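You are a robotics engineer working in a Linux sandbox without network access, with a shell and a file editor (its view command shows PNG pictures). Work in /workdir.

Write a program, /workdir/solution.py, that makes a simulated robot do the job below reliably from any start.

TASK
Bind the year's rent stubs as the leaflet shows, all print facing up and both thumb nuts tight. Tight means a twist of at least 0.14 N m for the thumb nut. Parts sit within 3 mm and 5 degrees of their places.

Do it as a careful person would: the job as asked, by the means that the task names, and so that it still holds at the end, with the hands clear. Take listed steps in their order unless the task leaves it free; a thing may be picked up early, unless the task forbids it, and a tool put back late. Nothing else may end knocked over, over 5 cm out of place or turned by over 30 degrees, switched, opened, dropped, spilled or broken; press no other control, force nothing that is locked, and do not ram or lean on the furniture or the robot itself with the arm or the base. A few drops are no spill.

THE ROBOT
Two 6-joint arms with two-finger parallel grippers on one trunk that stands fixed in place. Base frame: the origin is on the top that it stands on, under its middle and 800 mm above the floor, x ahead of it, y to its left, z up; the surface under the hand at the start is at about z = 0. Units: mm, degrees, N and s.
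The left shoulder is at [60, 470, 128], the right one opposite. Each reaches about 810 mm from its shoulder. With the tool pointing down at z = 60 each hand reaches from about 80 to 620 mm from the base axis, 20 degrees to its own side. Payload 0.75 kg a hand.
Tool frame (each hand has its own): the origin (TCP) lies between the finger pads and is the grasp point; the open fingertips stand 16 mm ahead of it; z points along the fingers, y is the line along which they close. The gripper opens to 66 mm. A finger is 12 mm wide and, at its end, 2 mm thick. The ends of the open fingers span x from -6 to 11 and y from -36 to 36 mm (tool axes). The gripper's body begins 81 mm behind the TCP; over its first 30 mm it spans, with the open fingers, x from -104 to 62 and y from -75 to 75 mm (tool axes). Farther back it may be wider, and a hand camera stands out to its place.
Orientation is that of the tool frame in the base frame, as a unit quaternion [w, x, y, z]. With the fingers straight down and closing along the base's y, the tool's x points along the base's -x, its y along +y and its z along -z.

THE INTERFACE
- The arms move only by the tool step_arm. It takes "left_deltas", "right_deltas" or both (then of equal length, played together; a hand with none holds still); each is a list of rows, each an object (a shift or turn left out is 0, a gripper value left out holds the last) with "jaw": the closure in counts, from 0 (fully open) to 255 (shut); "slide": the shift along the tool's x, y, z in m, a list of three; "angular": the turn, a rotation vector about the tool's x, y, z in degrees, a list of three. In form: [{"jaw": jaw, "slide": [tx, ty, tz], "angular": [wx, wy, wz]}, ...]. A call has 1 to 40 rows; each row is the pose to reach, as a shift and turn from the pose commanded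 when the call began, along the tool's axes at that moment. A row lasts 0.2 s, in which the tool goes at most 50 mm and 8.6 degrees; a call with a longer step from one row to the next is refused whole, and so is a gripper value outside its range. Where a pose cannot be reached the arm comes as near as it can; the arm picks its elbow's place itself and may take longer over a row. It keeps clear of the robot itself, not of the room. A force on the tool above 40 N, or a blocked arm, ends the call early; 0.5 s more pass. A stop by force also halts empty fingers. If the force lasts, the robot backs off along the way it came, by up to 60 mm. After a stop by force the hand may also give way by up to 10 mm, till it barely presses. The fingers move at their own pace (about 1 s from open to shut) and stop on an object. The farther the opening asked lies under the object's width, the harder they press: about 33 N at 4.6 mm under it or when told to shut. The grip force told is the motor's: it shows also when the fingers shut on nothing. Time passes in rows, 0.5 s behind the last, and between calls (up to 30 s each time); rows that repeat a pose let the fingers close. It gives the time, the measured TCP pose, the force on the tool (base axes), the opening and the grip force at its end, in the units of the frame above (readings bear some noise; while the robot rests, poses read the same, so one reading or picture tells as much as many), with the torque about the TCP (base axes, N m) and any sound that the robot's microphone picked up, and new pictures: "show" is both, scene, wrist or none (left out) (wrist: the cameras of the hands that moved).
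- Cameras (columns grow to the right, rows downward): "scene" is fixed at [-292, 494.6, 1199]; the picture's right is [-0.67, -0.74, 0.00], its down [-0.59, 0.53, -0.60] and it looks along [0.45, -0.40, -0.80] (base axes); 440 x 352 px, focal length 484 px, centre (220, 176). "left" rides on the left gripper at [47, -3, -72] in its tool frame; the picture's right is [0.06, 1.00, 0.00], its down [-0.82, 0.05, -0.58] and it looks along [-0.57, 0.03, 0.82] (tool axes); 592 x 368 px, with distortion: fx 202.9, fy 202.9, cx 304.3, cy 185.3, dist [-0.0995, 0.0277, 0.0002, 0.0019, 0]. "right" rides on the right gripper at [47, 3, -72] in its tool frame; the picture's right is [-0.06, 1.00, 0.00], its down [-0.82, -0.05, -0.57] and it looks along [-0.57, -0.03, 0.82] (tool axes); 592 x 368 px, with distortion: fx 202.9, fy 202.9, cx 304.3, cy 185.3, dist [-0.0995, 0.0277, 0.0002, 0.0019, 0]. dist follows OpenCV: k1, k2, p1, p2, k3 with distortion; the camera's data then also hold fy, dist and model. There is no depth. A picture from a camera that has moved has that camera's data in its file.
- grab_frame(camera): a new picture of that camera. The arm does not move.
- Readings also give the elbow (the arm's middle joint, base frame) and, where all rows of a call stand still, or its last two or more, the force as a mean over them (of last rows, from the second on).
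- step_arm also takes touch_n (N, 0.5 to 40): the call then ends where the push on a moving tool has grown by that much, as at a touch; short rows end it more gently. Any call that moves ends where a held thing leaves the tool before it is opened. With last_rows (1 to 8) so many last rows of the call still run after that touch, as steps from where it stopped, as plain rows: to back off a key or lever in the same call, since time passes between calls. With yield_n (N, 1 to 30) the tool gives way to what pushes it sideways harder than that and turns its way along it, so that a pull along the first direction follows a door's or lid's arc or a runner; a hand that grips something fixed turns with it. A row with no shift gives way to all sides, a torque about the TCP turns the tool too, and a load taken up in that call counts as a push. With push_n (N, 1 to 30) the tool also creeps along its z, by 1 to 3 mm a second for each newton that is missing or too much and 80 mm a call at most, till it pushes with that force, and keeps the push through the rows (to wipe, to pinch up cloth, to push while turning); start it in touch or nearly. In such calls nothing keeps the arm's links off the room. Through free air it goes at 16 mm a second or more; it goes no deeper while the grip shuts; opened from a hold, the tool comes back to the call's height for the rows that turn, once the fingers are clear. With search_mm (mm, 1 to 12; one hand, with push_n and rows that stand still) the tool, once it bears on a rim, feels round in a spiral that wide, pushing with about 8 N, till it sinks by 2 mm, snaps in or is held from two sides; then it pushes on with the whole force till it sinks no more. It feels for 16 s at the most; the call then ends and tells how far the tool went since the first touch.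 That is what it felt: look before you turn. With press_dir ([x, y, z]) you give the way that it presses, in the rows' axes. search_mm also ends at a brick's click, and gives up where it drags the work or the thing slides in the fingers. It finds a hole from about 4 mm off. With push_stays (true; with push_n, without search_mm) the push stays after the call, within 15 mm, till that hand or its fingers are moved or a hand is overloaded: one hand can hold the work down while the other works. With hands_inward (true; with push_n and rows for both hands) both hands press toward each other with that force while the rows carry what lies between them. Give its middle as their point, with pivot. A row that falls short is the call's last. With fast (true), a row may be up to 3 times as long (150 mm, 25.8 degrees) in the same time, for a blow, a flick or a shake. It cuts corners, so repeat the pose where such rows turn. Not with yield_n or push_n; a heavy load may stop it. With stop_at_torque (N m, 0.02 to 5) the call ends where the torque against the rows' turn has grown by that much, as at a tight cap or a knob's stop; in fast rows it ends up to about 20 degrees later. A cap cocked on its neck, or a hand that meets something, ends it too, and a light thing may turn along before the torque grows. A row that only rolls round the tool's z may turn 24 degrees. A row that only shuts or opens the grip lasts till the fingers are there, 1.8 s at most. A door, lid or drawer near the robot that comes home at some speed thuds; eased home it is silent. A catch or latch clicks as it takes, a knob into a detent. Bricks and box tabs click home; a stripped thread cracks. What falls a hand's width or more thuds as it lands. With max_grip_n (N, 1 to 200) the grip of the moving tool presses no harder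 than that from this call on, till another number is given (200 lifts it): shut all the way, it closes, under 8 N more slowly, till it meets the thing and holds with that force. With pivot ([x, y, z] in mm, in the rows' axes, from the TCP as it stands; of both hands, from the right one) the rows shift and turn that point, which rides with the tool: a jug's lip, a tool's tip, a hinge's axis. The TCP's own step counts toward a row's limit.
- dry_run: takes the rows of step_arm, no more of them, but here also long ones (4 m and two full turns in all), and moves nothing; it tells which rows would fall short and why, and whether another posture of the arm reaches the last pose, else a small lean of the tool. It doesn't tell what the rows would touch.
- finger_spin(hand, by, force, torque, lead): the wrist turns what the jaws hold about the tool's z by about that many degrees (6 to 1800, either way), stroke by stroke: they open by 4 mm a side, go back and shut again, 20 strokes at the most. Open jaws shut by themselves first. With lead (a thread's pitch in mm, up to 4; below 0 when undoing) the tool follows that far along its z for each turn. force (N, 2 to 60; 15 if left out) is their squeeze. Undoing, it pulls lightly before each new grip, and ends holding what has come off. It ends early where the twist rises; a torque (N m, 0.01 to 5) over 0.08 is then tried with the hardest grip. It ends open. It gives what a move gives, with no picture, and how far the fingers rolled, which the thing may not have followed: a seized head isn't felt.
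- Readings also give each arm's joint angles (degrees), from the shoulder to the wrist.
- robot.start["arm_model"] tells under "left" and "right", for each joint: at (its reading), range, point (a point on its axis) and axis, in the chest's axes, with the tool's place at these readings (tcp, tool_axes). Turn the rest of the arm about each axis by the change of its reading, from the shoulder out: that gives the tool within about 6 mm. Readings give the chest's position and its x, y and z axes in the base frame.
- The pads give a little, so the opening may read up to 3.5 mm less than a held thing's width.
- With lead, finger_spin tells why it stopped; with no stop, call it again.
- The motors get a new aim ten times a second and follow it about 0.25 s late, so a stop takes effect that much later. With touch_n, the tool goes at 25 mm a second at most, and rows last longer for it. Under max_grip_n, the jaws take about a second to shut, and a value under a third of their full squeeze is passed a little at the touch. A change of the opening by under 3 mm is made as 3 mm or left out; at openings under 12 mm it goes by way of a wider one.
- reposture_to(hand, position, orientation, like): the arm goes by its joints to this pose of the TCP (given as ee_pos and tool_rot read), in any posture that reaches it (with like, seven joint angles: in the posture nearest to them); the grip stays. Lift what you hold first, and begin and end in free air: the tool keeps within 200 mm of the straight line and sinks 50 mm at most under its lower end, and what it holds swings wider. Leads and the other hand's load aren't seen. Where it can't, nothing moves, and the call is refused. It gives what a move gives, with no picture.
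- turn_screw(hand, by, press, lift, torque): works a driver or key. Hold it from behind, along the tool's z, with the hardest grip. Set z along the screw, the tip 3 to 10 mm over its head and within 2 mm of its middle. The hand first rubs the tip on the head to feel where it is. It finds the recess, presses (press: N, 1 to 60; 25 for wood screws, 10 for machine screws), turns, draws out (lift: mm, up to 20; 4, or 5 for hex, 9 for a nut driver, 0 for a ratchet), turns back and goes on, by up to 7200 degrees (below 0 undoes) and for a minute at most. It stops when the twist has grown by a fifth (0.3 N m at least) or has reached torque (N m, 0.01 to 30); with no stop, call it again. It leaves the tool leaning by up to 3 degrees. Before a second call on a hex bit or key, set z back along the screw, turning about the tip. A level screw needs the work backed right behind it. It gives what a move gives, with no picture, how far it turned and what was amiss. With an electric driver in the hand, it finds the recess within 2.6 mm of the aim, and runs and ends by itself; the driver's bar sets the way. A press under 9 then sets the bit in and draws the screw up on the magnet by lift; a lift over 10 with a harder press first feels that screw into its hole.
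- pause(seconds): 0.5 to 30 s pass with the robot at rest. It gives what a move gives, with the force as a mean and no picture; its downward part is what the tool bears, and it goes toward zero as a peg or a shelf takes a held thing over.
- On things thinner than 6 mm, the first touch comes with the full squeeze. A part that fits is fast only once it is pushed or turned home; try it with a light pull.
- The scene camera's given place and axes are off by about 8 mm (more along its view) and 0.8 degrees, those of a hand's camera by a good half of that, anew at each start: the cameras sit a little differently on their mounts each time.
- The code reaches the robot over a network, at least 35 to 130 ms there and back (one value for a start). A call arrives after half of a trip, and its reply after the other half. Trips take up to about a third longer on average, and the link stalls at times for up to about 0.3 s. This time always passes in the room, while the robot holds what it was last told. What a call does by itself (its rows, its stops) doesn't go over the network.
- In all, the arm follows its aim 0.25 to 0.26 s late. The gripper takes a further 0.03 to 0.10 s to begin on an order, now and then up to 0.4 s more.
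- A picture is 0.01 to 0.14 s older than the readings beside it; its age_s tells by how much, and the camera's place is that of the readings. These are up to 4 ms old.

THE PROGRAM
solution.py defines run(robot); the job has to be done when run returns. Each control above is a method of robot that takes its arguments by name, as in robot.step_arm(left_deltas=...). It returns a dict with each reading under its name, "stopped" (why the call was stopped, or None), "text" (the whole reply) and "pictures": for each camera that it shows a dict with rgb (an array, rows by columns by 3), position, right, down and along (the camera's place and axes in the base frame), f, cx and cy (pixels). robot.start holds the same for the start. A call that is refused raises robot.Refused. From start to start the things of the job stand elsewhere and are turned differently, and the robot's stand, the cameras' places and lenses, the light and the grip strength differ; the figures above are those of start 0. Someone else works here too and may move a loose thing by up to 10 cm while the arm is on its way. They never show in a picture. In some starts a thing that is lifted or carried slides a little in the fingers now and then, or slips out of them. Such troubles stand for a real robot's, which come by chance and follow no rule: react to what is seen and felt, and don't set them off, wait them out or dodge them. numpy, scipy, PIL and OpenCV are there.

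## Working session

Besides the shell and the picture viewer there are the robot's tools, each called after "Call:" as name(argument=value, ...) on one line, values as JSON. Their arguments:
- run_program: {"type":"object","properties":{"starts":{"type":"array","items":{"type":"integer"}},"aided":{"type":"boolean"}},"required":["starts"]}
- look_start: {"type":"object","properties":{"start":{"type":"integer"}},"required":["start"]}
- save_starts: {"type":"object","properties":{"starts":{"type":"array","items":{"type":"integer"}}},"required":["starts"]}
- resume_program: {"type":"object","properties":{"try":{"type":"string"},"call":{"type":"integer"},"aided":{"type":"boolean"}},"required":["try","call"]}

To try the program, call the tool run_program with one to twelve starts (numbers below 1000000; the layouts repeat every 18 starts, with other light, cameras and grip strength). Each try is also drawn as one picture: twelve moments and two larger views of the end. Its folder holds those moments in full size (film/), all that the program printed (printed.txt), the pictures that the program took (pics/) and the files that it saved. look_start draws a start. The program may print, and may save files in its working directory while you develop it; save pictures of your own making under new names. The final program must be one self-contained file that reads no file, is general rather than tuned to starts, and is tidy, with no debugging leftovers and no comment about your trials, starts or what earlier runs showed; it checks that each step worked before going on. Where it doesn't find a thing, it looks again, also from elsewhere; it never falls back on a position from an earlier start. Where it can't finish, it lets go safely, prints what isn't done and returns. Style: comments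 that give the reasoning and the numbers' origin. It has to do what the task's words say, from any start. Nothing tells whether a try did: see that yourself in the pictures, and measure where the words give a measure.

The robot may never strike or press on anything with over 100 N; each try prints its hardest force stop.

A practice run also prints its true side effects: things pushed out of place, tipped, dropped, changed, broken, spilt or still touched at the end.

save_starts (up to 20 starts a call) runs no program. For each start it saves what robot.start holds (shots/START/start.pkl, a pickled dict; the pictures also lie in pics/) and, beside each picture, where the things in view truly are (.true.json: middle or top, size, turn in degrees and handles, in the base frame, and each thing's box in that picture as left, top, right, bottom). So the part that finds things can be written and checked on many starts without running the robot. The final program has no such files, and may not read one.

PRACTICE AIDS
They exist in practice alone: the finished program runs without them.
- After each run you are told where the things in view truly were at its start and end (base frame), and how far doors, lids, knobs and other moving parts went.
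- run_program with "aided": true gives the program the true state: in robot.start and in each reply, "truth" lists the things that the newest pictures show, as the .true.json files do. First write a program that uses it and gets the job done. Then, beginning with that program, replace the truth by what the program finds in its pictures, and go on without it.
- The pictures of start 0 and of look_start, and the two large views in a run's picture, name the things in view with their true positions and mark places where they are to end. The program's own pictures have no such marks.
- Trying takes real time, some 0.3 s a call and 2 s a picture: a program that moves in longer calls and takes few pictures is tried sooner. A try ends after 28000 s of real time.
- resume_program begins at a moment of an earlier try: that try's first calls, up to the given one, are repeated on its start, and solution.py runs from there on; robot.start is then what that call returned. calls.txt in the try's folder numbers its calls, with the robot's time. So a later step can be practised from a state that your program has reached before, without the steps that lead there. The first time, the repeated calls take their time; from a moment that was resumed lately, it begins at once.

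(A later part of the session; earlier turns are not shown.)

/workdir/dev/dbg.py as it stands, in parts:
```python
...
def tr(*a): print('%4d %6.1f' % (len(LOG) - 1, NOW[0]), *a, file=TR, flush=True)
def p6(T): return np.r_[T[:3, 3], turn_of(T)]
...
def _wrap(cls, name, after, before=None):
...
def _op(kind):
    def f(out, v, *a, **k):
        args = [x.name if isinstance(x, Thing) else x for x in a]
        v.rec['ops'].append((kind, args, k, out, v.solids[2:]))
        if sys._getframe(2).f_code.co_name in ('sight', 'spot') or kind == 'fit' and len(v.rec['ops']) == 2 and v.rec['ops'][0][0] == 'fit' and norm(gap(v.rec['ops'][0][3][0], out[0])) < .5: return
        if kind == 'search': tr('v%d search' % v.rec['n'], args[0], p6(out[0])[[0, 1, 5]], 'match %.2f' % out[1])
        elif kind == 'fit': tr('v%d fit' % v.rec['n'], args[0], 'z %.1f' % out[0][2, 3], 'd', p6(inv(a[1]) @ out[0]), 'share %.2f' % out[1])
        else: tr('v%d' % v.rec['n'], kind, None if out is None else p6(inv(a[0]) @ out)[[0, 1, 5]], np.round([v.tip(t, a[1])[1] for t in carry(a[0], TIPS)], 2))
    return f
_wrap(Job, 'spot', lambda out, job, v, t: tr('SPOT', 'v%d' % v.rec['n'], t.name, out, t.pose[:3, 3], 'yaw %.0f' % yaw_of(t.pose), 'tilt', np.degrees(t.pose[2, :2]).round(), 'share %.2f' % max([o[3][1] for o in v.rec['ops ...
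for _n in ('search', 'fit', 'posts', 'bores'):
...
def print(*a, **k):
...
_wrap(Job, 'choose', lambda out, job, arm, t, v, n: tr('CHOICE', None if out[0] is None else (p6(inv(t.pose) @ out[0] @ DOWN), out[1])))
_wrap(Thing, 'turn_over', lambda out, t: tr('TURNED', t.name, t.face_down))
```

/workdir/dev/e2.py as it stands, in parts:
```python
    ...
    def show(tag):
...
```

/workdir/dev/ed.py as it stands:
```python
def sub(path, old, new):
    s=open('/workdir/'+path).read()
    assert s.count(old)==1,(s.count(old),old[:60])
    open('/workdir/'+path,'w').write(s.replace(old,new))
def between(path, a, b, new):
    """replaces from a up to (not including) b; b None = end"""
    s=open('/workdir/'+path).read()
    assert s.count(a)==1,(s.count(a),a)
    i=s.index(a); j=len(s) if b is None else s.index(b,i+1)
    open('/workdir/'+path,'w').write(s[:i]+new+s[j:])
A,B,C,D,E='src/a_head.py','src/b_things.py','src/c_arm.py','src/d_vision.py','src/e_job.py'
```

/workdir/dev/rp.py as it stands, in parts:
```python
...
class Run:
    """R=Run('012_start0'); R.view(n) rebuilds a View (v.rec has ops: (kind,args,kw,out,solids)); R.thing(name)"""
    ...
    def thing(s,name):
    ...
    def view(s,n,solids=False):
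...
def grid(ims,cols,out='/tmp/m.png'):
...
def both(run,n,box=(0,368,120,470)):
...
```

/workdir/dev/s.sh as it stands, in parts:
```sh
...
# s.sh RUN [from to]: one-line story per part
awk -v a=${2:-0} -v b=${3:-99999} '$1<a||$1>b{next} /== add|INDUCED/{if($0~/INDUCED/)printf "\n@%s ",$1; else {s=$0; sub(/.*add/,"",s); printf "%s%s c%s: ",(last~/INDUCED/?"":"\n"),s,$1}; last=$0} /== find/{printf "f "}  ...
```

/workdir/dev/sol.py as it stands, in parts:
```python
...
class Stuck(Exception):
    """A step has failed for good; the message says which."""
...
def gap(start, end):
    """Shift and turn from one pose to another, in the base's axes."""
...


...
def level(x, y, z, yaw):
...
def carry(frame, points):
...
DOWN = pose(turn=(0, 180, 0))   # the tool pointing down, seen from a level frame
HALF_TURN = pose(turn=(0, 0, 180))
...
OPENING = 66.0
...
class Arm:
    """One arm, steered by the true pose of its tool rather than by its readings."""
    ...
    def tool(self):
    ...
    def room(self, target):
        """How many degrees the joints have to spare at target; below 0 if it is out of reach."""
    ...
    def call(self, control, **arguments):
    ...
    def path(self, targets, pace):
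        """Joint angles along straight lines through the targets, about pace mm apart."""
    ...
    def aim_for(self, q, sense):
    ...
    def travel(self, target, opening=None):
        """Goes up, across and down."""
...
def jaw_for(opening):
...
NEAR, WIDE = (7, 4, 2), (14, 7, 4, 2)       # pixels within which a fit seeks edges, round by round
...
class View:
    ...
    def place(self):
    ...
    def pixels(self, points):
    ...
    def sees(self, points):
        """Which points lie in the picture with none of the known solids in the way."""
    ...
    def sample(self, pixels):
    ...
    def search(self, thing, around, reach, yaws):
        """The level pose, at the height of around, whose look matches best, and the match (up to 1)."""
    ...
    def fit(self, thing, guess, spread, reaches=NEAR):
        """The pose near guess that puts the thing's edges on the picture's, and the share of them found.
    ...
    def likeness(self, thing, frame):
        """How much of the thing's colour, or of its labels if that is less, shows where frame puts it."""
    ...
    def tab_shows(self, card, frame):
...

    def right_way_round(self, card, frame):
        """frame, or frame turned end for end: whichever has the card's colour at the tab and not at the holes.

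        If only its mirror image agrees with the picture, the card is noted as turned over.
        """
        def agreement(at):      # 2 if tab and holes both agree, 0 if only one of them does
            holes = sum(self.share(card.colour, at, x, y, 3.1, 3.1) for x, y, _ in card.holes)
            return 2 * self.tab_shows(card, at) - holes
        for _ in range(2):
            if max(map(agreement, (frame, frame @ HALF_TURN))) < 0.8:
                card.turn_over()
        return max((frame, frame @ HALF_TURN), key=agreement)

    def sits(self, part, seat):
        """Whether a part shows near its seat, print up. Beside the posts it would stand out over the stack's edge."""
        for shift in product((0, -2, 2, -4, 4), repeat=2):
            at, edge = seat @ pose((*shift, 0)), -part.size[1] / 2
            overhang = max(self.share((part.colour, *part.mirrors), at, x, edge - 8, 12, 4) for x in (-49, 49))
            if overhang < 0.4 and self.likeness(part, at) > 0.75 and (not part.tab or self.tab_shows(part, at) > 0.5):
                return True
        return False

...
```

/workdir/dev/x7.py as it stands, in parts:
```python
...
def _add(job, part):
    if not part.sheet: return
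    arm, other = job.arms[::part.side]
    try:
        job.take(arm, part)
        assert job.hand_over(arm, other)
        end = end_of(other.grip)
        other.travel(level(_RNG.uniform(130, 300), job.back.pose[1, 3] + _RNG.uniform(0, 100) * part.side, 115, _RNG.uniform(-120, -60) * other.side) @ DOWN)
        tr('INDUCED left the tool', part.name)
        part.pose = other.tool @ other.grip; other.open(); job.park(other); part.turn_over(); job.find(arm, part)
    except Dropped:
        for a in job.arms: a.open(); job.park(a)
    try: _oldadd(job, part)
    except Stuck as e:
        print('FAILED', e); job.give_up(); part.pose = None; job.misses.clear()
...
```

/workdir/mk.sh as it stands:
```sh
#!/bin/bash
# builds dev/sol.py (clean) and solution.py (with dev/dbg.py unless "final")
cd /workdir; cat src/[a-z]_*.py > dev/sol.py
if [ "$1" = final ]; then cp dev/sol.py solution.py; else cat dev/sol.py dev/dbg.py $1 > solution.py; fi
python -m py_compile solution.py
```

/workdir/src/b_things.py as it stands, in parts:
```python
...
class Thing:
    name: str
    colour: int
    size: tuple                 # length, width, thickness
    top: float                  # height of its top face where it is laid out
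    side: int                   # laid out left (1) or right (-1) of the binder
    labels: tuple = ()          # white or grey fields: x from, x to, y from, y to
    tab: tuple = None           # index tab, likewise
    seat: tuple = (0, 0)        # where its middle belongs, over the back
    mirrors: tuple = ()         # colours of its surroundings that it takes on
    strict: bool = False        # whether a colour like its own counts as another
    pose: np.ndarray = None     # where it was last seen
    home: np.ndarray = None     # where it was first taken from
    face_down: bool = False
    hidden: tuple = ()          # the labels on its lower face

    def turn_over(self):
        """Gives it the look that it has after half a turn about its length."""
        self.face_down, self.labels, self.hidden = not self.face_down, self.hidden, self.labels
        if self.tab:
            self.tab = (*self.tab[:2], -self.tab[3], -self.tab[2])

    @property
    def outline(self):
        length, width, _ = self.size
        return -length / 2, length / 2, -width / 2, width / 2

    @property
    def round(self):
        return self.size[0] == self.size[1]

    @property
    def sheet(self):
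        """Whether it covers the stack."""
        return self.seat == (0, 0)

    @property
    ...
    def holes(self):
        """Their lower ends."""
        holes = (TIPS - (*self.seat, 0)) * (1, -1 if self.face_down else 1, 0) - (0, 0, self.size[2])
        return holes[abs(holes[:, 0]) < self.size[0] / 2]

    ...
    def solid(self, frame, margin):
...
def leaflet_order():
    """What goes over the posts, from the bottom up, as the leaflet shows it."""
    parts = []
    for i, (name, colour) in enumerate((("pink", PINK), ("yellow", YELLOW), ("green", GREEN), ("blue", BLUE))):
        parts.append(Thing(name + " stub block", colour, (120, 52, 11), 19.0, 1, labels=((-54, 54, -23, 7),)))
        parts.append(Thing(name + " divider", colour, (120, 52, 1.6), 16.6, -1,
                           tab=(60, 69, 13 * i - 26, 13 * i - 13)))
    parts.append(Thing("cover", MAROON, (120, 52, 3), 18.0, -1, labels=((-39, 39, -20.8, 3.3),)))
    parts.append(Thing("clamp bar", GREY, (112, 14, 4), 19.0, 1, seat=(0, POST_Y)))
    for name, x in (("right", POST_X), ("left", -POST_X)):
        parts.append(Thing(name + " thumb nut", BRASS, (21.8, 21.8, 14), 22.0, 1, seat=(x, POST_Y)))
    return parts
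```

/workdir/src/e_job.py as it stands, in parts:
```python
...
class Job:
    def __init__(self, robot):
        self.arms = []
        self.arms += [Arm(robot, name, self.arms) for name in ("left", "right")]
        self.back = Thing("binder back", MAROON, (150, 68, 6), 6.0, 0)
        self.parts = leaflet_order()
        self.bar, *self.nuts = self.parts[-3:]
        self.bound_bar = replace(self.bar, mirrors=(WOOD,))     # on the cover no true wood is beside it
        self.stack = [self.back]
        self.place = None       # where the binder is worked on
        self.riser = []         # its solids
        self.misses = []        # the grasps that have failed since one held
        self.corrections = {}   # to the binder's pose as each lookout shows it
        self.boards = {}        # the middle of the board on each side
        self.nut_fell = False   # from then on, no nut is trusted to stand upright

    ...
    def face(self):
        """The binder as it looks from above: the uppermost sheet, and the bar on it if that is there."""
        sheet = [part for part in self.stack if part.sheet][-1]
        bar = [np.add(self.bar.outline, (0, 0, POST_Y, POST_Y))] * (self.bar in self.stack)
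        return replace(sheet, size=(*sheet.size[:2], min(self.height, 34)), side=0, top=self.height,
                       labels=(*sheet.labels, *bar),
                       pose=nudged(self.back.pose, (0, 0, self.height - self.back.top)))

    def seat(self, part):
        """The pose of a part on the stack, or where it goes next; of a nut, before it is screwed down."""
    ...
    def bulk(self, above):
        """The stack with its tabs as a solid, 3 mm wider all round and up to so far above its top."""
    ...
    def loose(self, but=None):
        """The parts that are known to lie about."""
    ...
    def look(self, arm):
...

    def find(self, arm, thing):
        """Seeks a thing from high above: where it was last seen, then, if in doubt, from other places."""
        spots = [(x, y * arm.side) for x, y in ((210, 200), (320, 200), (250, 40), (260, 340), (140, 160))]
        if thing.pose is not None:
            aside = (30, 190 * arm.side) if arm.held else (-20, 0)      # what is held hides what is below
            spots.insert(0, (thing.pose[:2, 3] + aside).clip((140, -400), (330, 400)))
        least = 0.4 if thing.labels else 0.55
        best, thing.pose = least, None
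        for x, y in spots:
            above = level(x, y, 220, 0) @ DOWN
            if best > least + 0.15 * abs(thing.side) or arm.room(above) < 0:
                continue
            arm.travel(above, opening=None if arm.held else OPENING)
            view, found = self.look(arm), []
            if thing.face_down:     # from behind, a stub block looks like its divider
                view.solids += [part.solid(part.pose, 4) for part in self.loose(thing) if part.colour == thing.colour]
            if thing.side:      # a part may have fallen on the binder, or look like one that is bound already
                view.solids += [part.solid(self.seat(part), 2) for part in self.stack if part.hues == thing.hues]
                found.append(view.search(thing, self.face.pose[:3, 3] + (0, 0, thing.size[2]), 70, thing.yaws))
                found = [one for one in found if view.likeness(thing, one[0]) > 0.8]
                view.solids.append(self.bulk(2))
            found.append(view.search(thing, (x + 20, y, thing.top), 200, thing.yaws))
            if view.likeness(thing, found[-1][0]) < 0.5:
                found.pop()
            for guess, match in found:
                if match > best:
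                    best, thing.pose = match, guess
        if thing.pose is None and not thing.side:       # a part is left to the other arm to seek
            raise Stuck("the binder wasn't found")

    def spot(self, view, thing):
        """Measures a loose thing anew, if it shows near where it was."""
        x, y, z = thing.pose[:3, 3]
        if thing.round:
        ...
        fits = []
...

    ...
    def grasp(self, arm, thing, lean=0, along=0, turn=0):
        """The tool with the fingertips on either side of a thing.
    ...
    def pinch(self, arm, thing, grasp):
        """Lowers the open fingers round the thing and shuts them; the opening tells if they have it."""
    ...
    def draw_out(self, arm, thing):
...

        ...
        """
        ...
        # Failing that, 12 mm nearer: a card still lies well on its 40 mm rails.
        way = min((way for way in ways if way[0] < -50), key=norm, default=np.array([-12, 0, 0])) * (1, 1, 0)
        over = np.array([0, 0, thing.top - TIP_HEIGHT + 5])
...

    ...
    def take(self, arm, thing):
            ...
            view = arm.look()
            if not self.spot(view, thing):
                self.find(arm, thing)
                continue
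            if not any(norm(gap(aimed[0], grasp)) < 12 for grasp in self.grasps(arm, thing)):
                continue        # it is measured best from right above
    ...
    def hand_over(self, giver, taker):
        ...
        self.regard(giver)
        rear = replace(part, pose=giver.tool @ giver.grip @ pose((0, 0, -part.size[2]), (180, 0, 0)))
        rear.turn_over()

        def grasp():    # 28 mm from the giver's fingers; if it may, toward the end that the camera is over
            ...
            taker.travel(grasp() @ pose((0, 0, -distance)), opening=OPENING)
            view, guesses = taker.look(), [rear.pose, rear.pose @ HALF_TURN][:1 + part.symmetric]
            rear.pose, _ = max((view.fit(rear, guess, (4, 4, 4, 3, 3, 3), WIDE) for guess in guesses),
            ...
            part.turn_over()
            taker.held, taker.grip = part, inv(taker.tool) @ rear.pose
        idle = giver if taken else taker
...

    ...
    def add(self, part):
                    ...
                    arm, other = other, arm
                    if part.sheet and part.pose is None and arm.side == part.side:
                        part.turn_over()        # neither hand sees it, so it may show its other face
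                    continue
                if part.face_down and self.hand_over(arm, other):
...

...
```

View /tmp/m.png

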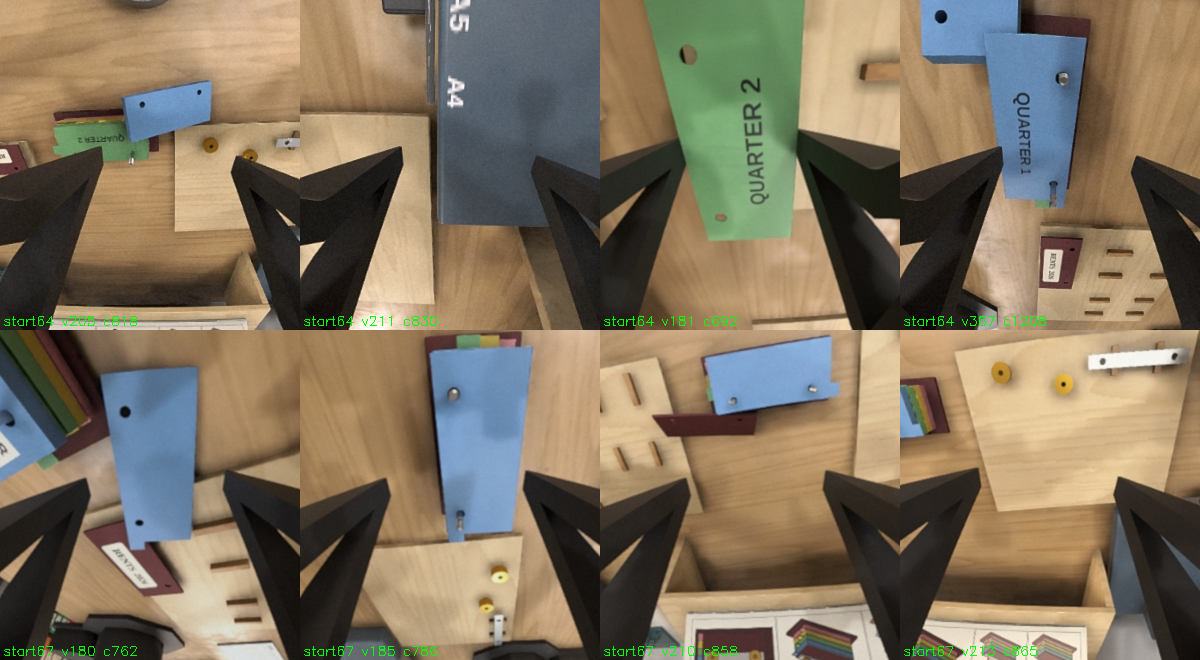

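```bash
cd /workdir && cat > dev/ink.py <<'E'
import sys,glob,os; sys.path.insert(0,'dev')
from rp import *
def inkmap(v,frame,rect=(-60,60,-26,26)):
    x,y=np.mgrid[rect[0]:rect[1]:0.5,rect[2]:rect[3]:0.5]
    P=carry(frame,np.stack([x,y,0*x],-1))
    g=np.log(v.sample(v.pixels(P)).mean(-1)+2)
    return cv2.morphologyEx(g,cv2.MORPH_BLACKHAT,np.ones((9,9))),v.sees(P)
def ink(v,frame):
    m,s=inkmap(v,frame,(-28,28,-18,2)); return (m[s]>0.15).sum()/max(s.sum(),1)
out=[];acc=[]
for d in sorted(glob.glob('runs/03[5-9]_*')+glob.glob('runs/04[0-8]_*')):
    try: R=Run(os.path.basename(d))
    except Exception as e: continue
    for n,x in enumerate(R.V):
        o=[o for o in x['ops'] if o[0]=='fit' and 'divider' in o[1][0]]
        if o and x['by'].startswith(('take','look<draw','confirm')):
            f,sh=max((k[3] for k in o),key=lambda f:f[1])
            if sh<=.5: continue
            v=R.view(n); a,b=ink(v,f),ink(v,f@HALF_TURN)
            out.append((round(max(a,b),3),round(min(a,b),3),R.name,n,x['by'][:4],o[0][1][0][:4],round(sh,2)))
            if x['by'].startswith('take') and a>b: acc.append(inkmap(v,f)[0])
out.sort(); print(len(out))
for o in out[:26]: print(*o)
print('other side'); 
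for o in sorted(out,key=lambda o:-o[1])[:6]: print(*o)
m=np.mean(acc,0).T[::-1]; cv2.imwrite('/tmp/m.png',cv2.resize((m*500).clip(0,255).astype(np.uint8),None,fx=3,fy=3))
print((np.mean(acc,0)[60:180].mean(0)[::4]*100).round())
E
python dev/ink.py
```

```text
483
0.0 0.0 048_start64 64 take pink 0.63
0.0 0.0 048_start64 65 take pink 0.77
0.0 0.0 048_start64 66 take pink 0.87
0.0 0.0 048_start64 134 take yell 0.87
0.0 0.0 048_start64 135 take yell 1.0
0.0 0.0 048_start64 136 take yell 1.0
0.0 0.0 048_start64 186 take gree 0.88
0.0 0.0 048_start64 187 take gree 1.0
0.0 0.0 048_start64 190 take gree 0.93
0.0 0.0 048_start64 191 take gree 0.88
0.0 0.0 048_start64 357 take blue 0.88
0.0 0.0 048_start64 358 take blue 0.91
0.0 0.0 048_start64 359 take blue 1.0
0.0 0.0 048_start67 45 take pink 0.82
0.0 0.0 048_start67 46 take pink 0.92
0.0 0.0 048_start67 93 take yell 0.86
0.0 0.0 048_start67 94 take yell 1.0
0.0 0.0 048_start67 95 take yell 1.0
0.0 0.0 048_start67 98 take yell 1.0
0.0 0.0 048_start67 127 take gree 0.88
0.0 0.0 048_start67 130 take gree 0.99
0.0 0.0 048_start67 179 take blue 0.88
0.0 0.0 048_start67 180 take blue 0.89
0.0 0.0 048_start67 185 conf blue 0.91
0.034 0.0 043_start43 70 take blue 0.65
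0.124 0.0 043_start43 67 take blue 0.55
other side
0.259 0.025 048_start64 369 conf blue 0.8
0.229 0.016 045_start58 72 conf gree 0.98
0.223 0.013 046_start70 61 conf gree 0.98
0.231 0.009 042_start51 63 take gree 1.0
0.187 0.006 043_start40 63 conf gree 0.99
0.197 0.006 043_start29 59 conf gree 0.99
[ 6.  1.  1.  1.  1.  1.  1.  3. 25. 23. 20. 36.  1.  1.  1.  1.  1.  1.  1.  1.  1.  1.  1.  1.  1.  1.]
```

```bash
cd /workdir && sed -i 's/(-28,28,-18,2)/(-28,28,-13,-1)/; s/out\[:26\]/out[23:34]/' dev/ink.py && python dev/ink.py | head -16
```

```text
483
0.0 0.0 048_start67 179 take blue 0.88
0.0 0.0 048_start67 180 take blue 0.89
0.0 0.0 048_start67 185 conf blue 0.91
0.058 0.0 039_start101 71 take blue 0.71
0.066 0.0 039_start101 69 take blue 0.67
0.228 0.0 043_start39 36 conf pink 0.92
0.236 0.0 045_start62 39 conf pink 0.98
0.266 0.0 043_start39 64 take blue 1.0
0.278 0.0 043_start40 38 conf pink 0.97
0.283 0.0 043_start39 47 conf yell 1.0
0.283 0.0 043_start39 69 conf blue 1.0
other side
0.355 0.033 046_start68 56 look gree 1.0
0.369 0.006 041_start19 64 take gree 1.0
0.357 0.005 045_start59 64 conf gree 0.98
```

```bash
cd /workdir && cat > /tmp/e.py <<'E'
import sys; sys.path.insert(0,'dev')
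from ed import *
between(B,"    hidden: tuple","    @property\n    def outline",'''
    @property
    def labels(self):
        """The fields that show."""
        return () if self.face_down else self.fields

''')
sub(B,"    labels: tuple = ()          # white or grey fields: x from","    fields: tuple = ()          # white or grey ones, on its face: x from")
sub(B,"(1, -1 if self.face_down else 1, 0)","(1, 1, 0)")
sub(B,"labels=((-54","fields=((-54"); sub(B,"labels=((-39","fields=((-39")
sub(E,"labels=(*sheet.labels, *bar),","fields=(*sheet.fields, *bar),")
between(D,'    def right_way_round','    def sits','''    def lettered(self, frame):
        """Whether a card's lettering shows. Its strokes cover a quarter of this strip or more; the back is blank."""
        x, y = np.mgrid[-28:28:0.5, -13:-1:0.5]
        strip = carry(frame, np.stack([x, y, 0 * x], -1))
        brightness, seen = np.log(self.sample(self.pixels(strip)).mean(-1) + 2), self.sees(strip)
        return (cv2.morphologyEx(brightness, cv2.MORPH_BLACKHAT, np.ones((9, 9)))[seen] > 0.15).sum() > seen.sum() / 12

    def right_way_round(self, card, frame):
        """frame, or frame turned end for end: whichever has lettering and tab in place. Notes which face is up."""
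        frames = frame, frame @ HALF_TURN
        card.face_down = not any(map(self.lettered, frames))
        return max(frames, key=lambda at: self.lettered(at) + self.tab_shows(card, at) / 2)

''')
sub(D,'''            if overhang < 0.4 and self.likeness(part, at) > 0.75 and (not part.tab or self.tab_shows(part, at) > 0.5):
                return True
''','''            if overhang < 0.4 and self.likeness(part, at) > 0.75:
                if not part.tab or self.lettered(at) and self.tab_shows(part, at) > 0.5:
                    return True
''')
between(E,'    def find(self','    def spot','''    def candidates(self, view, thing, around):
        """Where a thing may be, round that place or on the binder: the face it shows, its pose and the match."""
        faces = [thing]
        if thing.side:      # a part may have fallen on the binder, or look like one that is bound already
            view.solids += [part.solid(self.seat(part), 2) for part in self.stack if part.hues == thing.hues]
            if thing.fields:        # on its face, a stub block looks like its divider
                faces.append(replace(thing, face_down=not thing.face_down))
                view.solids += [part.solid(part.pose, 4) for part in self.loose(thing) if part.colour == thing.colour]
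            for face in faces:
                guess, match = view.search(face, self.face.pose[:3, 3] + (0, 0, thing.size[2]), 70, face.yaws)
                if view.likeness(face, guess) > 0.8:
                    yield face, guess, match
            view.solids.append(self.bulk(2))
        for face in faces:
            guess, match = view.search(face, around, 200, face.yaws)
            if view.likeness(face, guess) >= 0.5:
                yield face, guess, match

    def find(self, arm, thing):
        """Seeks a thing from high above: where it was last seen, then, if in doubt, from other places."""
        spots = [(x, y * arm.side) for x, y in ((210, 200), (320, 200), (250, 40), (260, 340), (140, 160))]
        if thing.pose is not None:
            aside = (30, 190 * arm.side) if arm.held else (-20, 0)      # what is held hides what is below
            spots.insert(0, (thing.pose[:2, 3] + aside).clip((140, -400), (330, 400)))
        best, thing.pose = 0, None
        for x, y in spots:
            above = level(x, y, 220, 0) @ DOWN
            if best > 0.15 * abs(thing.side) or arm.room(above) < 0:
                continue
            arm.travel(above, opening=None if arm.held else OPENING)
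            for face, guess, match in self.candidates(self.look(arm), thing, (x + 20, y, thing.top)):
                lead = match - (0.4 if face.labels else 0.55)       # over what other things reach
                if lead > best:
                    best, thing.pose, thing.face_down = lead, guess, face.face_down
        if thing.pose is None and not thing.side:       # a part is left to the other arm to seek
            raise Stuck("the binder wasn't found")

''')
sub(E,'''                    if part.sheet and part.pose is None and arm.side == part.side:
                        part.turn_over()        # neither hand sees it, so it may show its other face
''','')
sub(E,'''        rear = replace(part, pose=giver.tool @ giver.grip @ pose((0, 0, -part.size[2]), (180, 0, 0)))
        rear.turn_over()
''','''        rear = replace(part, face_down=not part.face_down,
                       pose=giver.tool @ giver.grip @ pose((0, 0, -part.size[2]), (180, 0, 0)))
''')
between(E,"            view, guesses = taker.look()","            taker.held, taker.grip",'''            view = taker.look()
            frame, _ = max((view.fit(rear, guess, (4, 4, 4, 3, 3, 3), WIDE)
                            for guess in (rear.pose, rear.pose @ HALF_TURN)), key=lambda fit: fit[1])
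            rear.pose = view.right_way_round(rear, frame) if rear.tab else frame
        taken = self.pinch(taker, rear, grasp())
        if taken:
            part.face_down = rear.face_down
''')
sub('dev/dbg.py',"_wrap(Thing, 'turn_over', lambda out, t: tr('TURNED', t.name, t.face_down))\n","_wrap(Job, 'find', lambda out, job, arm, t: tr('FOUND', t.name, None if t.pose is None else p6(t.pose)[[0, 1, 5]], 'down' if t.face_down else 'up'))\n")
sub('dev/dbg.py',"t.name, out, t.pose[:3, 3], 'yaw","t.name, out, 'down' * t.face_down, t.pose[:3, 3], 'yaw")
sub('dev/dbg.py',"'search' % v.rec['n'], args[0],".replace("'search'","'v%d search'"),"'v%d search' % v.rec['n'], args[0], 'down' * a[0].face_down,")
sub('dev/x7.py',"part.turn_over()","part.face_down = False")
sub('dev/s.sh','''/== find/{printf "f "} /TURNED/{printf "T%s ",substr($NF,1,1)=="T"?"dn":"up"}''','''/FOUND/{printf "f%s ",($0~/None/?"0":$NF=="down"?"dn":"")}''')
E
python /tmp/e.py; ./mk.sh; cat > /tmp/a.py <<'E'
import sys; sys.path.insert(0,'dev')
from rp import *
def setup(R,n):
    j=R.job; x=R.V[n]; st=[s for s in R.S.values() if s[1]<=x['call']][-1]
    arms,poses,k,rest=pickle.loads(st[2])
    for t,p in zip([j.back]+j.parts,poses): t.pose=p
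    j.__dict__.update(rest); j.stack=([j.back]+j.parts)[:x['stack']]; j.back.pose=x['back']; return j
R=Run('048_start64')
for n in range(205,211):
    j=setup(R,n); v=R.view(n); t=R.thing('blue stub block')
    print(n,[(f.face_down,p6(g)[[0,1,2,5]].round(),round(m,2),round(v.likeness(f,g),2)) for f,g,m in j.candidates(v,t,(v.tool[0,3]+20,v.tool[1,3],t.top))])
grid(both('048_start64',209,(0,368,0,592))+both('048_start64',206,(0,368,0,592)),2)
E
python /tmp/a.py
```

```text
205 [(True, array([155.,  26.,  55., -72.]), 0.78, np.float64(0.85)), (True, array([161.,  38.,  19., -72.]), 0.78, np.float64(0.99))]
206 [(True, array([165.,  26.,  55., -84.]), 0.6, np.float64(0.82)), (False, array([405., 326.,  19., -84.]), 0.42, np.float64(0.63)), (True, array([157.,  40.,  19., -84.]), 0.69, np.float64(1.0))]
207 [(True, array([ 463.,  319.,   19., -168.]), 0.45, np.float64(0.69))]
208 [(True, array([159.,  26.,  55., -84.]), 0.38, np.float64(0.81))]
209 [(False, array([403., 337.,  19., -84.]), 0.54, np.float64(0.74)), (True, array([435., 347.,  19., -84.]), 0.49, np.float64(0.83))]
210 [(True, array([157.,  26.,  55., -78.]), 0.71, np.float64(0.87)), (True, array([158.,  40.,  19., -78.]), 0.77, np.float64(0.99))]
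```

View /tmp/m.png

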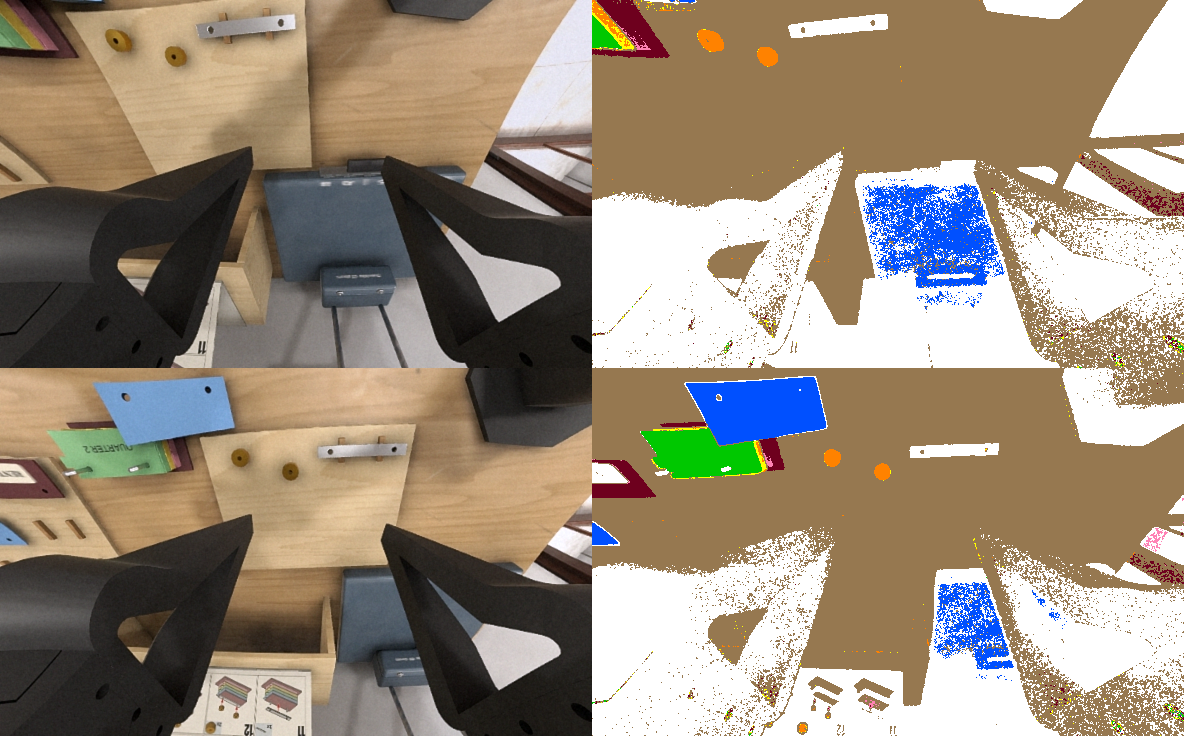

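```bash
cd /workdir && cat > /tmp/e.py <<'E'
import sys; sys.path.insert(0,'dev')
from ed import *
sub(E,'''                lead = match - (0.4 if face.labels else 0.55)       # over what other things reach
''','''                lead = match - (0.4 if face.labels else 0.55)       # over what most other things reach
                lead /= 1 + sum(norm(gap(guess, place)[:2]) < 60 for sought, place in self.blanks if sought is thing)
''')
sub(E,'''        self.corrections = {} ''','''        self.blanks = []        # (thing, pose) wherever a thing didn't show on a closer look
        self.corrections = {} ''')
sub(E,'''            if not self.spot(view, thing):
                self.find(arm, thing)
''','''            if not self.spot(view, thing):
                self.blanks.append((thing, thing.pose))
                self.find(arm, thing)
''')
E
python /tmp/e.py; cat > dev/x2.py <<'E'
# induced drops
import random
_RNG = random.Random(); _DUE = {}; _DONE = set()
_oldthread = Job.thread
def _thread(job, arm, part, aims):
    if part.name not in _DONE: _DUE[part.name] = [None] * (_RNG.random() < 0.5) + [_RNG.uniform(0.3, 1.0)]
    return _oldthread(job, arm, part, aims)
Job.thread = _thread
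_oldstep = Arm.step
def _step(arm, rows, **o):
    if arm.held and _DUE.get(arm.held.name) and len(rows) > 5 and (share := _DUE[arm.held.name].pop(0)):
        name = arm.held.name; k = max(1, int(share * len(rows)) - 2); _DONE.add(name)
        rows = [dict(r) for r in (rows + [rows[-1]] * 2)[:k + 2]]; rows[k]['jaw'] = jaw_for(arm.held.size[1] + 8)
        tr('induced: held thing left the tool', name, k)
        arm.call("step_arm", **{arm.name + "_deltas": rows})
        arm.aim, arm.aim_known = arm.aim_for(arm.q, 0), False
        raise Dropped
    return _oldstep(arm, rows, **o)
Arm.step = _step
_oldadd = Job.add
def _add(job, part):
    try: _oldadd(job, part)
    except Stuck as e:
        print('FAILED', e); raise
Job.add = _add
Job.tighten = lambda *a: None
E
./mk.sh dev/x2.py; awk 'length>120' src/*.py
```

```text
(no output)
```

Call:
run_program(starts=[60,62,63,65])

```text
start 60: the program ran to its end; ended at 1197 s after 728 calls; force stops 0; side effects: none; picture: runs/049_start60/film.png
truly, at the start (base frame, mm): binder back middle [276.0, 47.0, 37.0], turned -30.0 degrees; stub block middle [397.0, 349.0, 14.0], turned -92.0 degrees; divider middle [346.0, -292.0, 16.0], turned -94.0 degrees; stub block middle [308.0, 216.0, 14.0], turned -92.0 degrees; divider middle [273.0, -151.0, 16.0], turned -94.0 degrees; stub block middle [391.0, 213.0, 14.0], turned -92.0 degrees; divider middle [356.0, -157.0, 16.0], turned -94.0 degrees; stub block middle [314.0, 352.0, 14.0], turned -92.0 degrees; divider middle [263.0, -286.0, 16.0], turned -94.0 degrees; binder cover middle [191.0, -140.0, 17.0], turned -94.0 degrees; clamp bar middle [231.0, 356.0, 17.0], turned -92.0 degrees; thumb nut middle [249.0, 274.0, 15.0], turned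 -12.0 degrees; thumb nut middle [254.0, 204.0, 15.0], turned 43.0 degrees; divider board middle [268.0, -216.0, 8.0], turned -94.0 degrees; binder leaflet middle [623.0, 36.0, 268.0], turned -91.0 degrees; leaflet riser middle [604.0, 37.0, 68.0], turned -91.0 degrees
truly, at the end (base frame, mm): binder back middle [204.0, 43.0, 37.0], turned -94.0 degrees; stub block middle [204.0, 42.0, 12.0], turned -94.0 degrees; divider middle [203.0, 38.0, 18.0], turned -94.0 degrees; stub block middle [203.0, 42.0, 24.0], turned -94.0 degrees; divider middle [204.0, 37.0, 30.0], turned -94.0 degrees; stub block middle [204.0, 42.0, 37.0], turned -94.0 degrees; divider middle [204.0, 38.0, 43.0], turned -94.0 degrees; stub block middle [204.0, 42.0, 49.0], turned -93.0 degrees; divider middle [203.0, 37.0, 55.0], turned -93.0 degrees; binder cover middle [204.0, 42.0, 58.0], turned -93.0 degrees; clamp bar middle [219.0, 43.0, 61.0], turned -93.0 degrees; thumb nut middle [216.0, 2.0, 75.0], turned 64.0 degrees; thumb nut middle [221.0, 82.0, 75.0], turned 35.0 degrees; stub board middle [307.0, 283.0, 8.0], turned -92.0 degrees; divider board middle [268.0, -216.0, 8.0], turned -94.0 degrees; receipt pad middle [227.0, -528.0, 3.0], turned -89.0 degrees
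truly, parts that move: postage label printer print button slides from 0 (shut) to 2 (open) mm: -0 at the start, -0 to -0 on the way, -0 at the end; punch waste drawer slides from 0 (shut) to 120 (open) mm: 0 at the start, 0 to 0 on the way, 0 at the end
The stubs are bound and both thumb nuts are tight.
cpu 57

start 62: the program ran to its end; ended at 1334 s after 836 calls; force stops 1, the hardest at 44 N; side effects: none; picture: runs/049_start62/film.png
truly, at the start (base frame, mm): binder back middle [232.0, -30.0, 37.0], turned -159.0 degrees; stub block middle [273.0, 318.0, 14.0], turned -76.0 degrees; divider middle [426.0, -304.0, 16.0], turned -68.0 degrees; stub block middle [227.0, 166.0, 14.0], turned -76.0 degrees; divider middle [299.0, -208.0, 16.0], turned -68.0 degrees; stub block middle [307.0, 187.0, 14.0], turned -76.0 degrees; divider middle [376.0, -177.0, 16.0], turned -68.0 degrees; stub block middle [193.0, 298.0, 14.0], turned -76.0 degrees; divider middle [349.0, -335.0, 16.0], turned -68.0 degrees; binder cover middle [220.0, -235.0, 17.0], turned -68.0 degrees; clamp bar middle [112.0, 277.0, 17.0], turned -76.0 degrees; thumb nut middle [137.0, 180.0, 15.0], turned -76.0 degrees; thumb nut middle [151.0, 127.0, 15.0], turned -76.0 degrees; binder leaflet middle [547.0, 85.0, 268.0], turned -74.0 degrees; leaflet riser middle [529.0, 80.0, 68.0], turned -74.0 degrees; divider board middle [323.0, -269.0, 8.0], turned -68.0 degrees
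truly, at the end (base frame, mm): binder back middle [201.0, -39.0, 37.0], turned -71.0 degrees; stub block middle [200.0, -40.0, 12.0], turned -71.0 degrees; divider middle [203.0, -43.0, 18.0], turned -71.0 degrees; stub block middle [200.0, -39.0, 24.0], turned -71.0 degrees; divider middle [203.0, -42.0, 30.0], turned -71.0 degrees; stub block middle [201.0, -38.0, 37.0], turned -71.0 degrees; divider middle [202.0, -43.0, 43.0], turned -72.0 degrees; stub block middle [201.0, -38.0, 49.0], turned -71.0 degrees; divider middle [203.0, -42.0, 55.0], turned -71.0 degrees; binder cover middle [201.0, -38.0, 58.0], turned -71.0 degrees; clamp bar middle [215.0, -33.0, 61.0], turned -71.0 degrees; thumb nut middle [202.0, 4.0, 75.0], turned 40.0 degrees; thumb nut middle [228.0, -72.0, 75.0], turned -50.0 degrees; stub board middle [210.0, 228.0, 8.0], turned -76.0 degrees; divider board middle [321.0, -286.0, 8.0], turned -63.0 degrees; punch waste drawer middle [384.0, 503.0, 12.0], slid to 0.0 (shut 0.0, open 120.0)
truly, parts that move: punch waste drawer slides from 0 (shut) to 120 (open) mm: 0 at the start, 0 to 0 on the way, 0 at the end; postage label printer print button slides from 0 (shut) to 2 (open) mm: -0 at the start, -0 to -0 on the way, -0 at the end
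The stubs are bound and both thumb nuts are tight.
cpu 59

start 63: the program ran to its end; ended at 1114 s after 737 calls; force stops 0; side effects: none; picture: runs/049_start63/film.png
truly, at the start (base frame, mm): binder back middle [309.0, -13.0, 37.0], turned -34.0 degrees; stub block middle [431.0, 287.0, 14.0], turned -93.0 degrees; divider middle [398.0, -362.0, 16.0], turned -97.0 degrees; stub block middle [339.0, 156.0, 14.0], turned -93.0 degrees; divider middle [332.0, -217.0, 16.0], turned -97.0 degrees; stub block middle [422.0, 151.0, 14.0], turned -93.0 degrees; divider middle [415.0, -227.0, 16.0], turned -97.0 degrees; stub block middle [348.0, 292.0, 14.0], turned -93.0 degrees; divider middle [316.0, -352.0, 16.0], turned -97.0 degrees; binder cover middle [250.0, -203.0, 17.0], turned -97.0 degrees; clamp bar middle [265.0, 297.0, 17.0], turned -93.0 degrees; thumb nut middle [259.0, 197.0, 15.0], turned -93.0 degrees; thumb nut middle [275.0, 128.0, 15.0], turned -120.0 degrees; stub board middle [343.0, 222.0, 8.0], turned -93.0 degrees; divider board middle [324.0, -282.0, 8.0], turned -97.0 degrees; binder leaflet middle [621.0, -12.0, 268.0], turned -94.0 degrees
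truly, at the end (base frame, mm): binder back middle [207.0, -15.0, 37.0], turned -96.0 degrees; stub block middle [208.0, -15.0, 12.0], turned -96.0 degrees; divider middle [207.0, -20.0, 18.0], turned -96.0 degrees; stub block middle [207.0, -14.0, 24.0], turned -96.0 degrees; divider middle [207.0, -20.0, 30.0], turned -96.0 degrees; stub block middle [207.0, -14.0, 37.0], turned -97.0 degrees; divider middle [207.0, -20.0, 43.0], turned -96.0 degrees; stub block middle [207.0, -14.0, 49.0], turned -96.0 degrees; divider middle [206.0, -19.0, 55.0], turned -96.0 degrees; binder cover middle [207.0, -15.0, 58.0], turned -96.0 degrees; clamp bar middle [222.0, -17.0, 61.0], turned -96.0 degrees; thumb nut middle [218.0, -56.0, 75.0], turned -104.0 degrees; thumb nut middle [226.0, 24.0, 75.0], turned -118.0 degrees; divider board middle [324.0, -282.0, 8.0], turned -97.0 degrees; stub board middle [344.0, 222.0, 8.0], turned -94.0 degrees; top left bench drawer middle [263.0, 334.0, -148.0], slid to 0.0 (shut 0.0, open 450.0)
truly, parts that move: top left bench drawer slides from 0 (shut) to 450 (open) mm: 0 at the start, 0 to 0 on the way, 0 at the end; punch waste drawer slides from 0 (shut) to 120 (open) mm: 0 at the start, 0 to 0 on the way, 0 at the end; postage label printer print button slides from 0 (shut) to 2 (open) mm: -0 at the start, -0 to -0 on the way, -0 at the end
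The stubs are bound and both thumb nuts are tight.
cpu 56

start 65: the program ran to its end; ended at 1180 s after 709 calls; force stops 0; side effects: none; picture: runs/049_start65/film.png
truly, at the start (base frame, mm): binder back middle [244.0, 16.0, 37.0], turned 150.0 degrees; stub block middle [366.0, 348.0, 14.0], turned -88.0 degrees; divider middle [414.0, -285.0, 16.0], turned -78.0 degrees; stub block middle [287.0, 209.0, 14.0], turned -88.0 degrees; divider middle [305.0, -169.0, 16.0], turned -78.0 degrees; stub block middle [370.0, 212.0, 14.0], turned -88.0 degrees; divider middle [386.0, -152.0, 16.0], turned -78.0 degrees; stub block middle [283.0, 345.0, 14.0], turned -88.0 degrees; divider middle [332.0, -302.0, 16.0], turned -78.0 degrees; binder cover middle [223.0, -181.0, 17.0], turned -78.0 degrees; clamp bar middle [200.0, 343.0, 17.0], turned -88.0 degrees; thumb nut middle [203.0, 243.0, 15.0], turned -88.0 degrees; thumb nut middle [220.0, 181.0, 15.0], turned -40.0 degrees; divider board middle [318.0, -233.0, 8.0], turned -78.0 degrees; stub board middle [285.0, 275.0, 8.0], turned -88.0 degrees; binder leaflet middle [606.0, 39.0, 268.0], turned -87.0 degrees
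truly, at the end (base frame, mm): binder back middle [209.0, 15.0, 37.0], turned -82.0 degrees; stub block middle [209.0, 15.0, 12.0], turned -82.0 degrees; divider middle [209.0, 11.0, 18.0], turned -83.0 degrees; stub block middle [209.0, 16.0, 24.0], turned -82.0 degrees; divider middle [210.0, 10.0, 30.0], turned -82.0 degrees; stub block middle [209.0, 15.0, 37.0], turned -82.0 degrees; divider middle [210.0, 9.0, 43.0], turned -82.0 degrees; stub block middle [208.0, 15.0, 49.0], turned -82.0 degrees; divider middle [210.0, 10.0, 55.0], turned -82.0 degrees; binder cover middle [209.0, 14.0, 58.0], turned -83.0 degrees; clamp bar middle [223.0, 16.0, 61.0], turned -82.0 degrees; thumb nut middle [218.0, 56.0, 75.0], turned 28.0 degrees; thumb nut middle [229.0, -23.0, 75.0], turned -22.0 degrees; stub board middle [284.0, 276.0, 8.0], turned -88.0 degrees; divider board middle [322.0, -243.0, 8.0], turned -77.0 degrees; receipt pad middle [257.0, -539.0, 3.0], turned -85.0 degrees
truly, parts that move: punch waste drawer slides from 0 (shut) to 120 (open) mm: 0 at the start, 0 to 0 on the way, 0 at the end; postage label printer print button slides from 0 (shut) to 2 (open) mm: -0 at the start, -0 to -0 on the way, -0 at the end
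The stubs are bound and both thumb nuts are tight.
cpu 54
```

```bash
cd /workdir && ls && cat mk.sh && wc -l src/*.py && awk 'length>120' src/*.py | head; ls tries 2>/dev/null | tail -20
```

```text
__pycache__
dev
mk.sh
pics
runs
shots
solution.py
src
start0
#!/bin/bash
# builds dev/sol.py (clean) and solution.py (with dev/dbg.py unless "final")
cd /workdir; cat src/[a-z]_*.py > dev/sol.py
if [ "$1" = final ]; then cp dev/sol.py solution.py; else cat dev/sol.py dev/dbg.py $1 > solution.py; fi
python -m py_compile solution.py
   92 src/a_head.py
  158 src/b_things.py
  246 src/c_arm.py
  317 src/d_vision.py
  921 src/e_job.py
 1734 total
```

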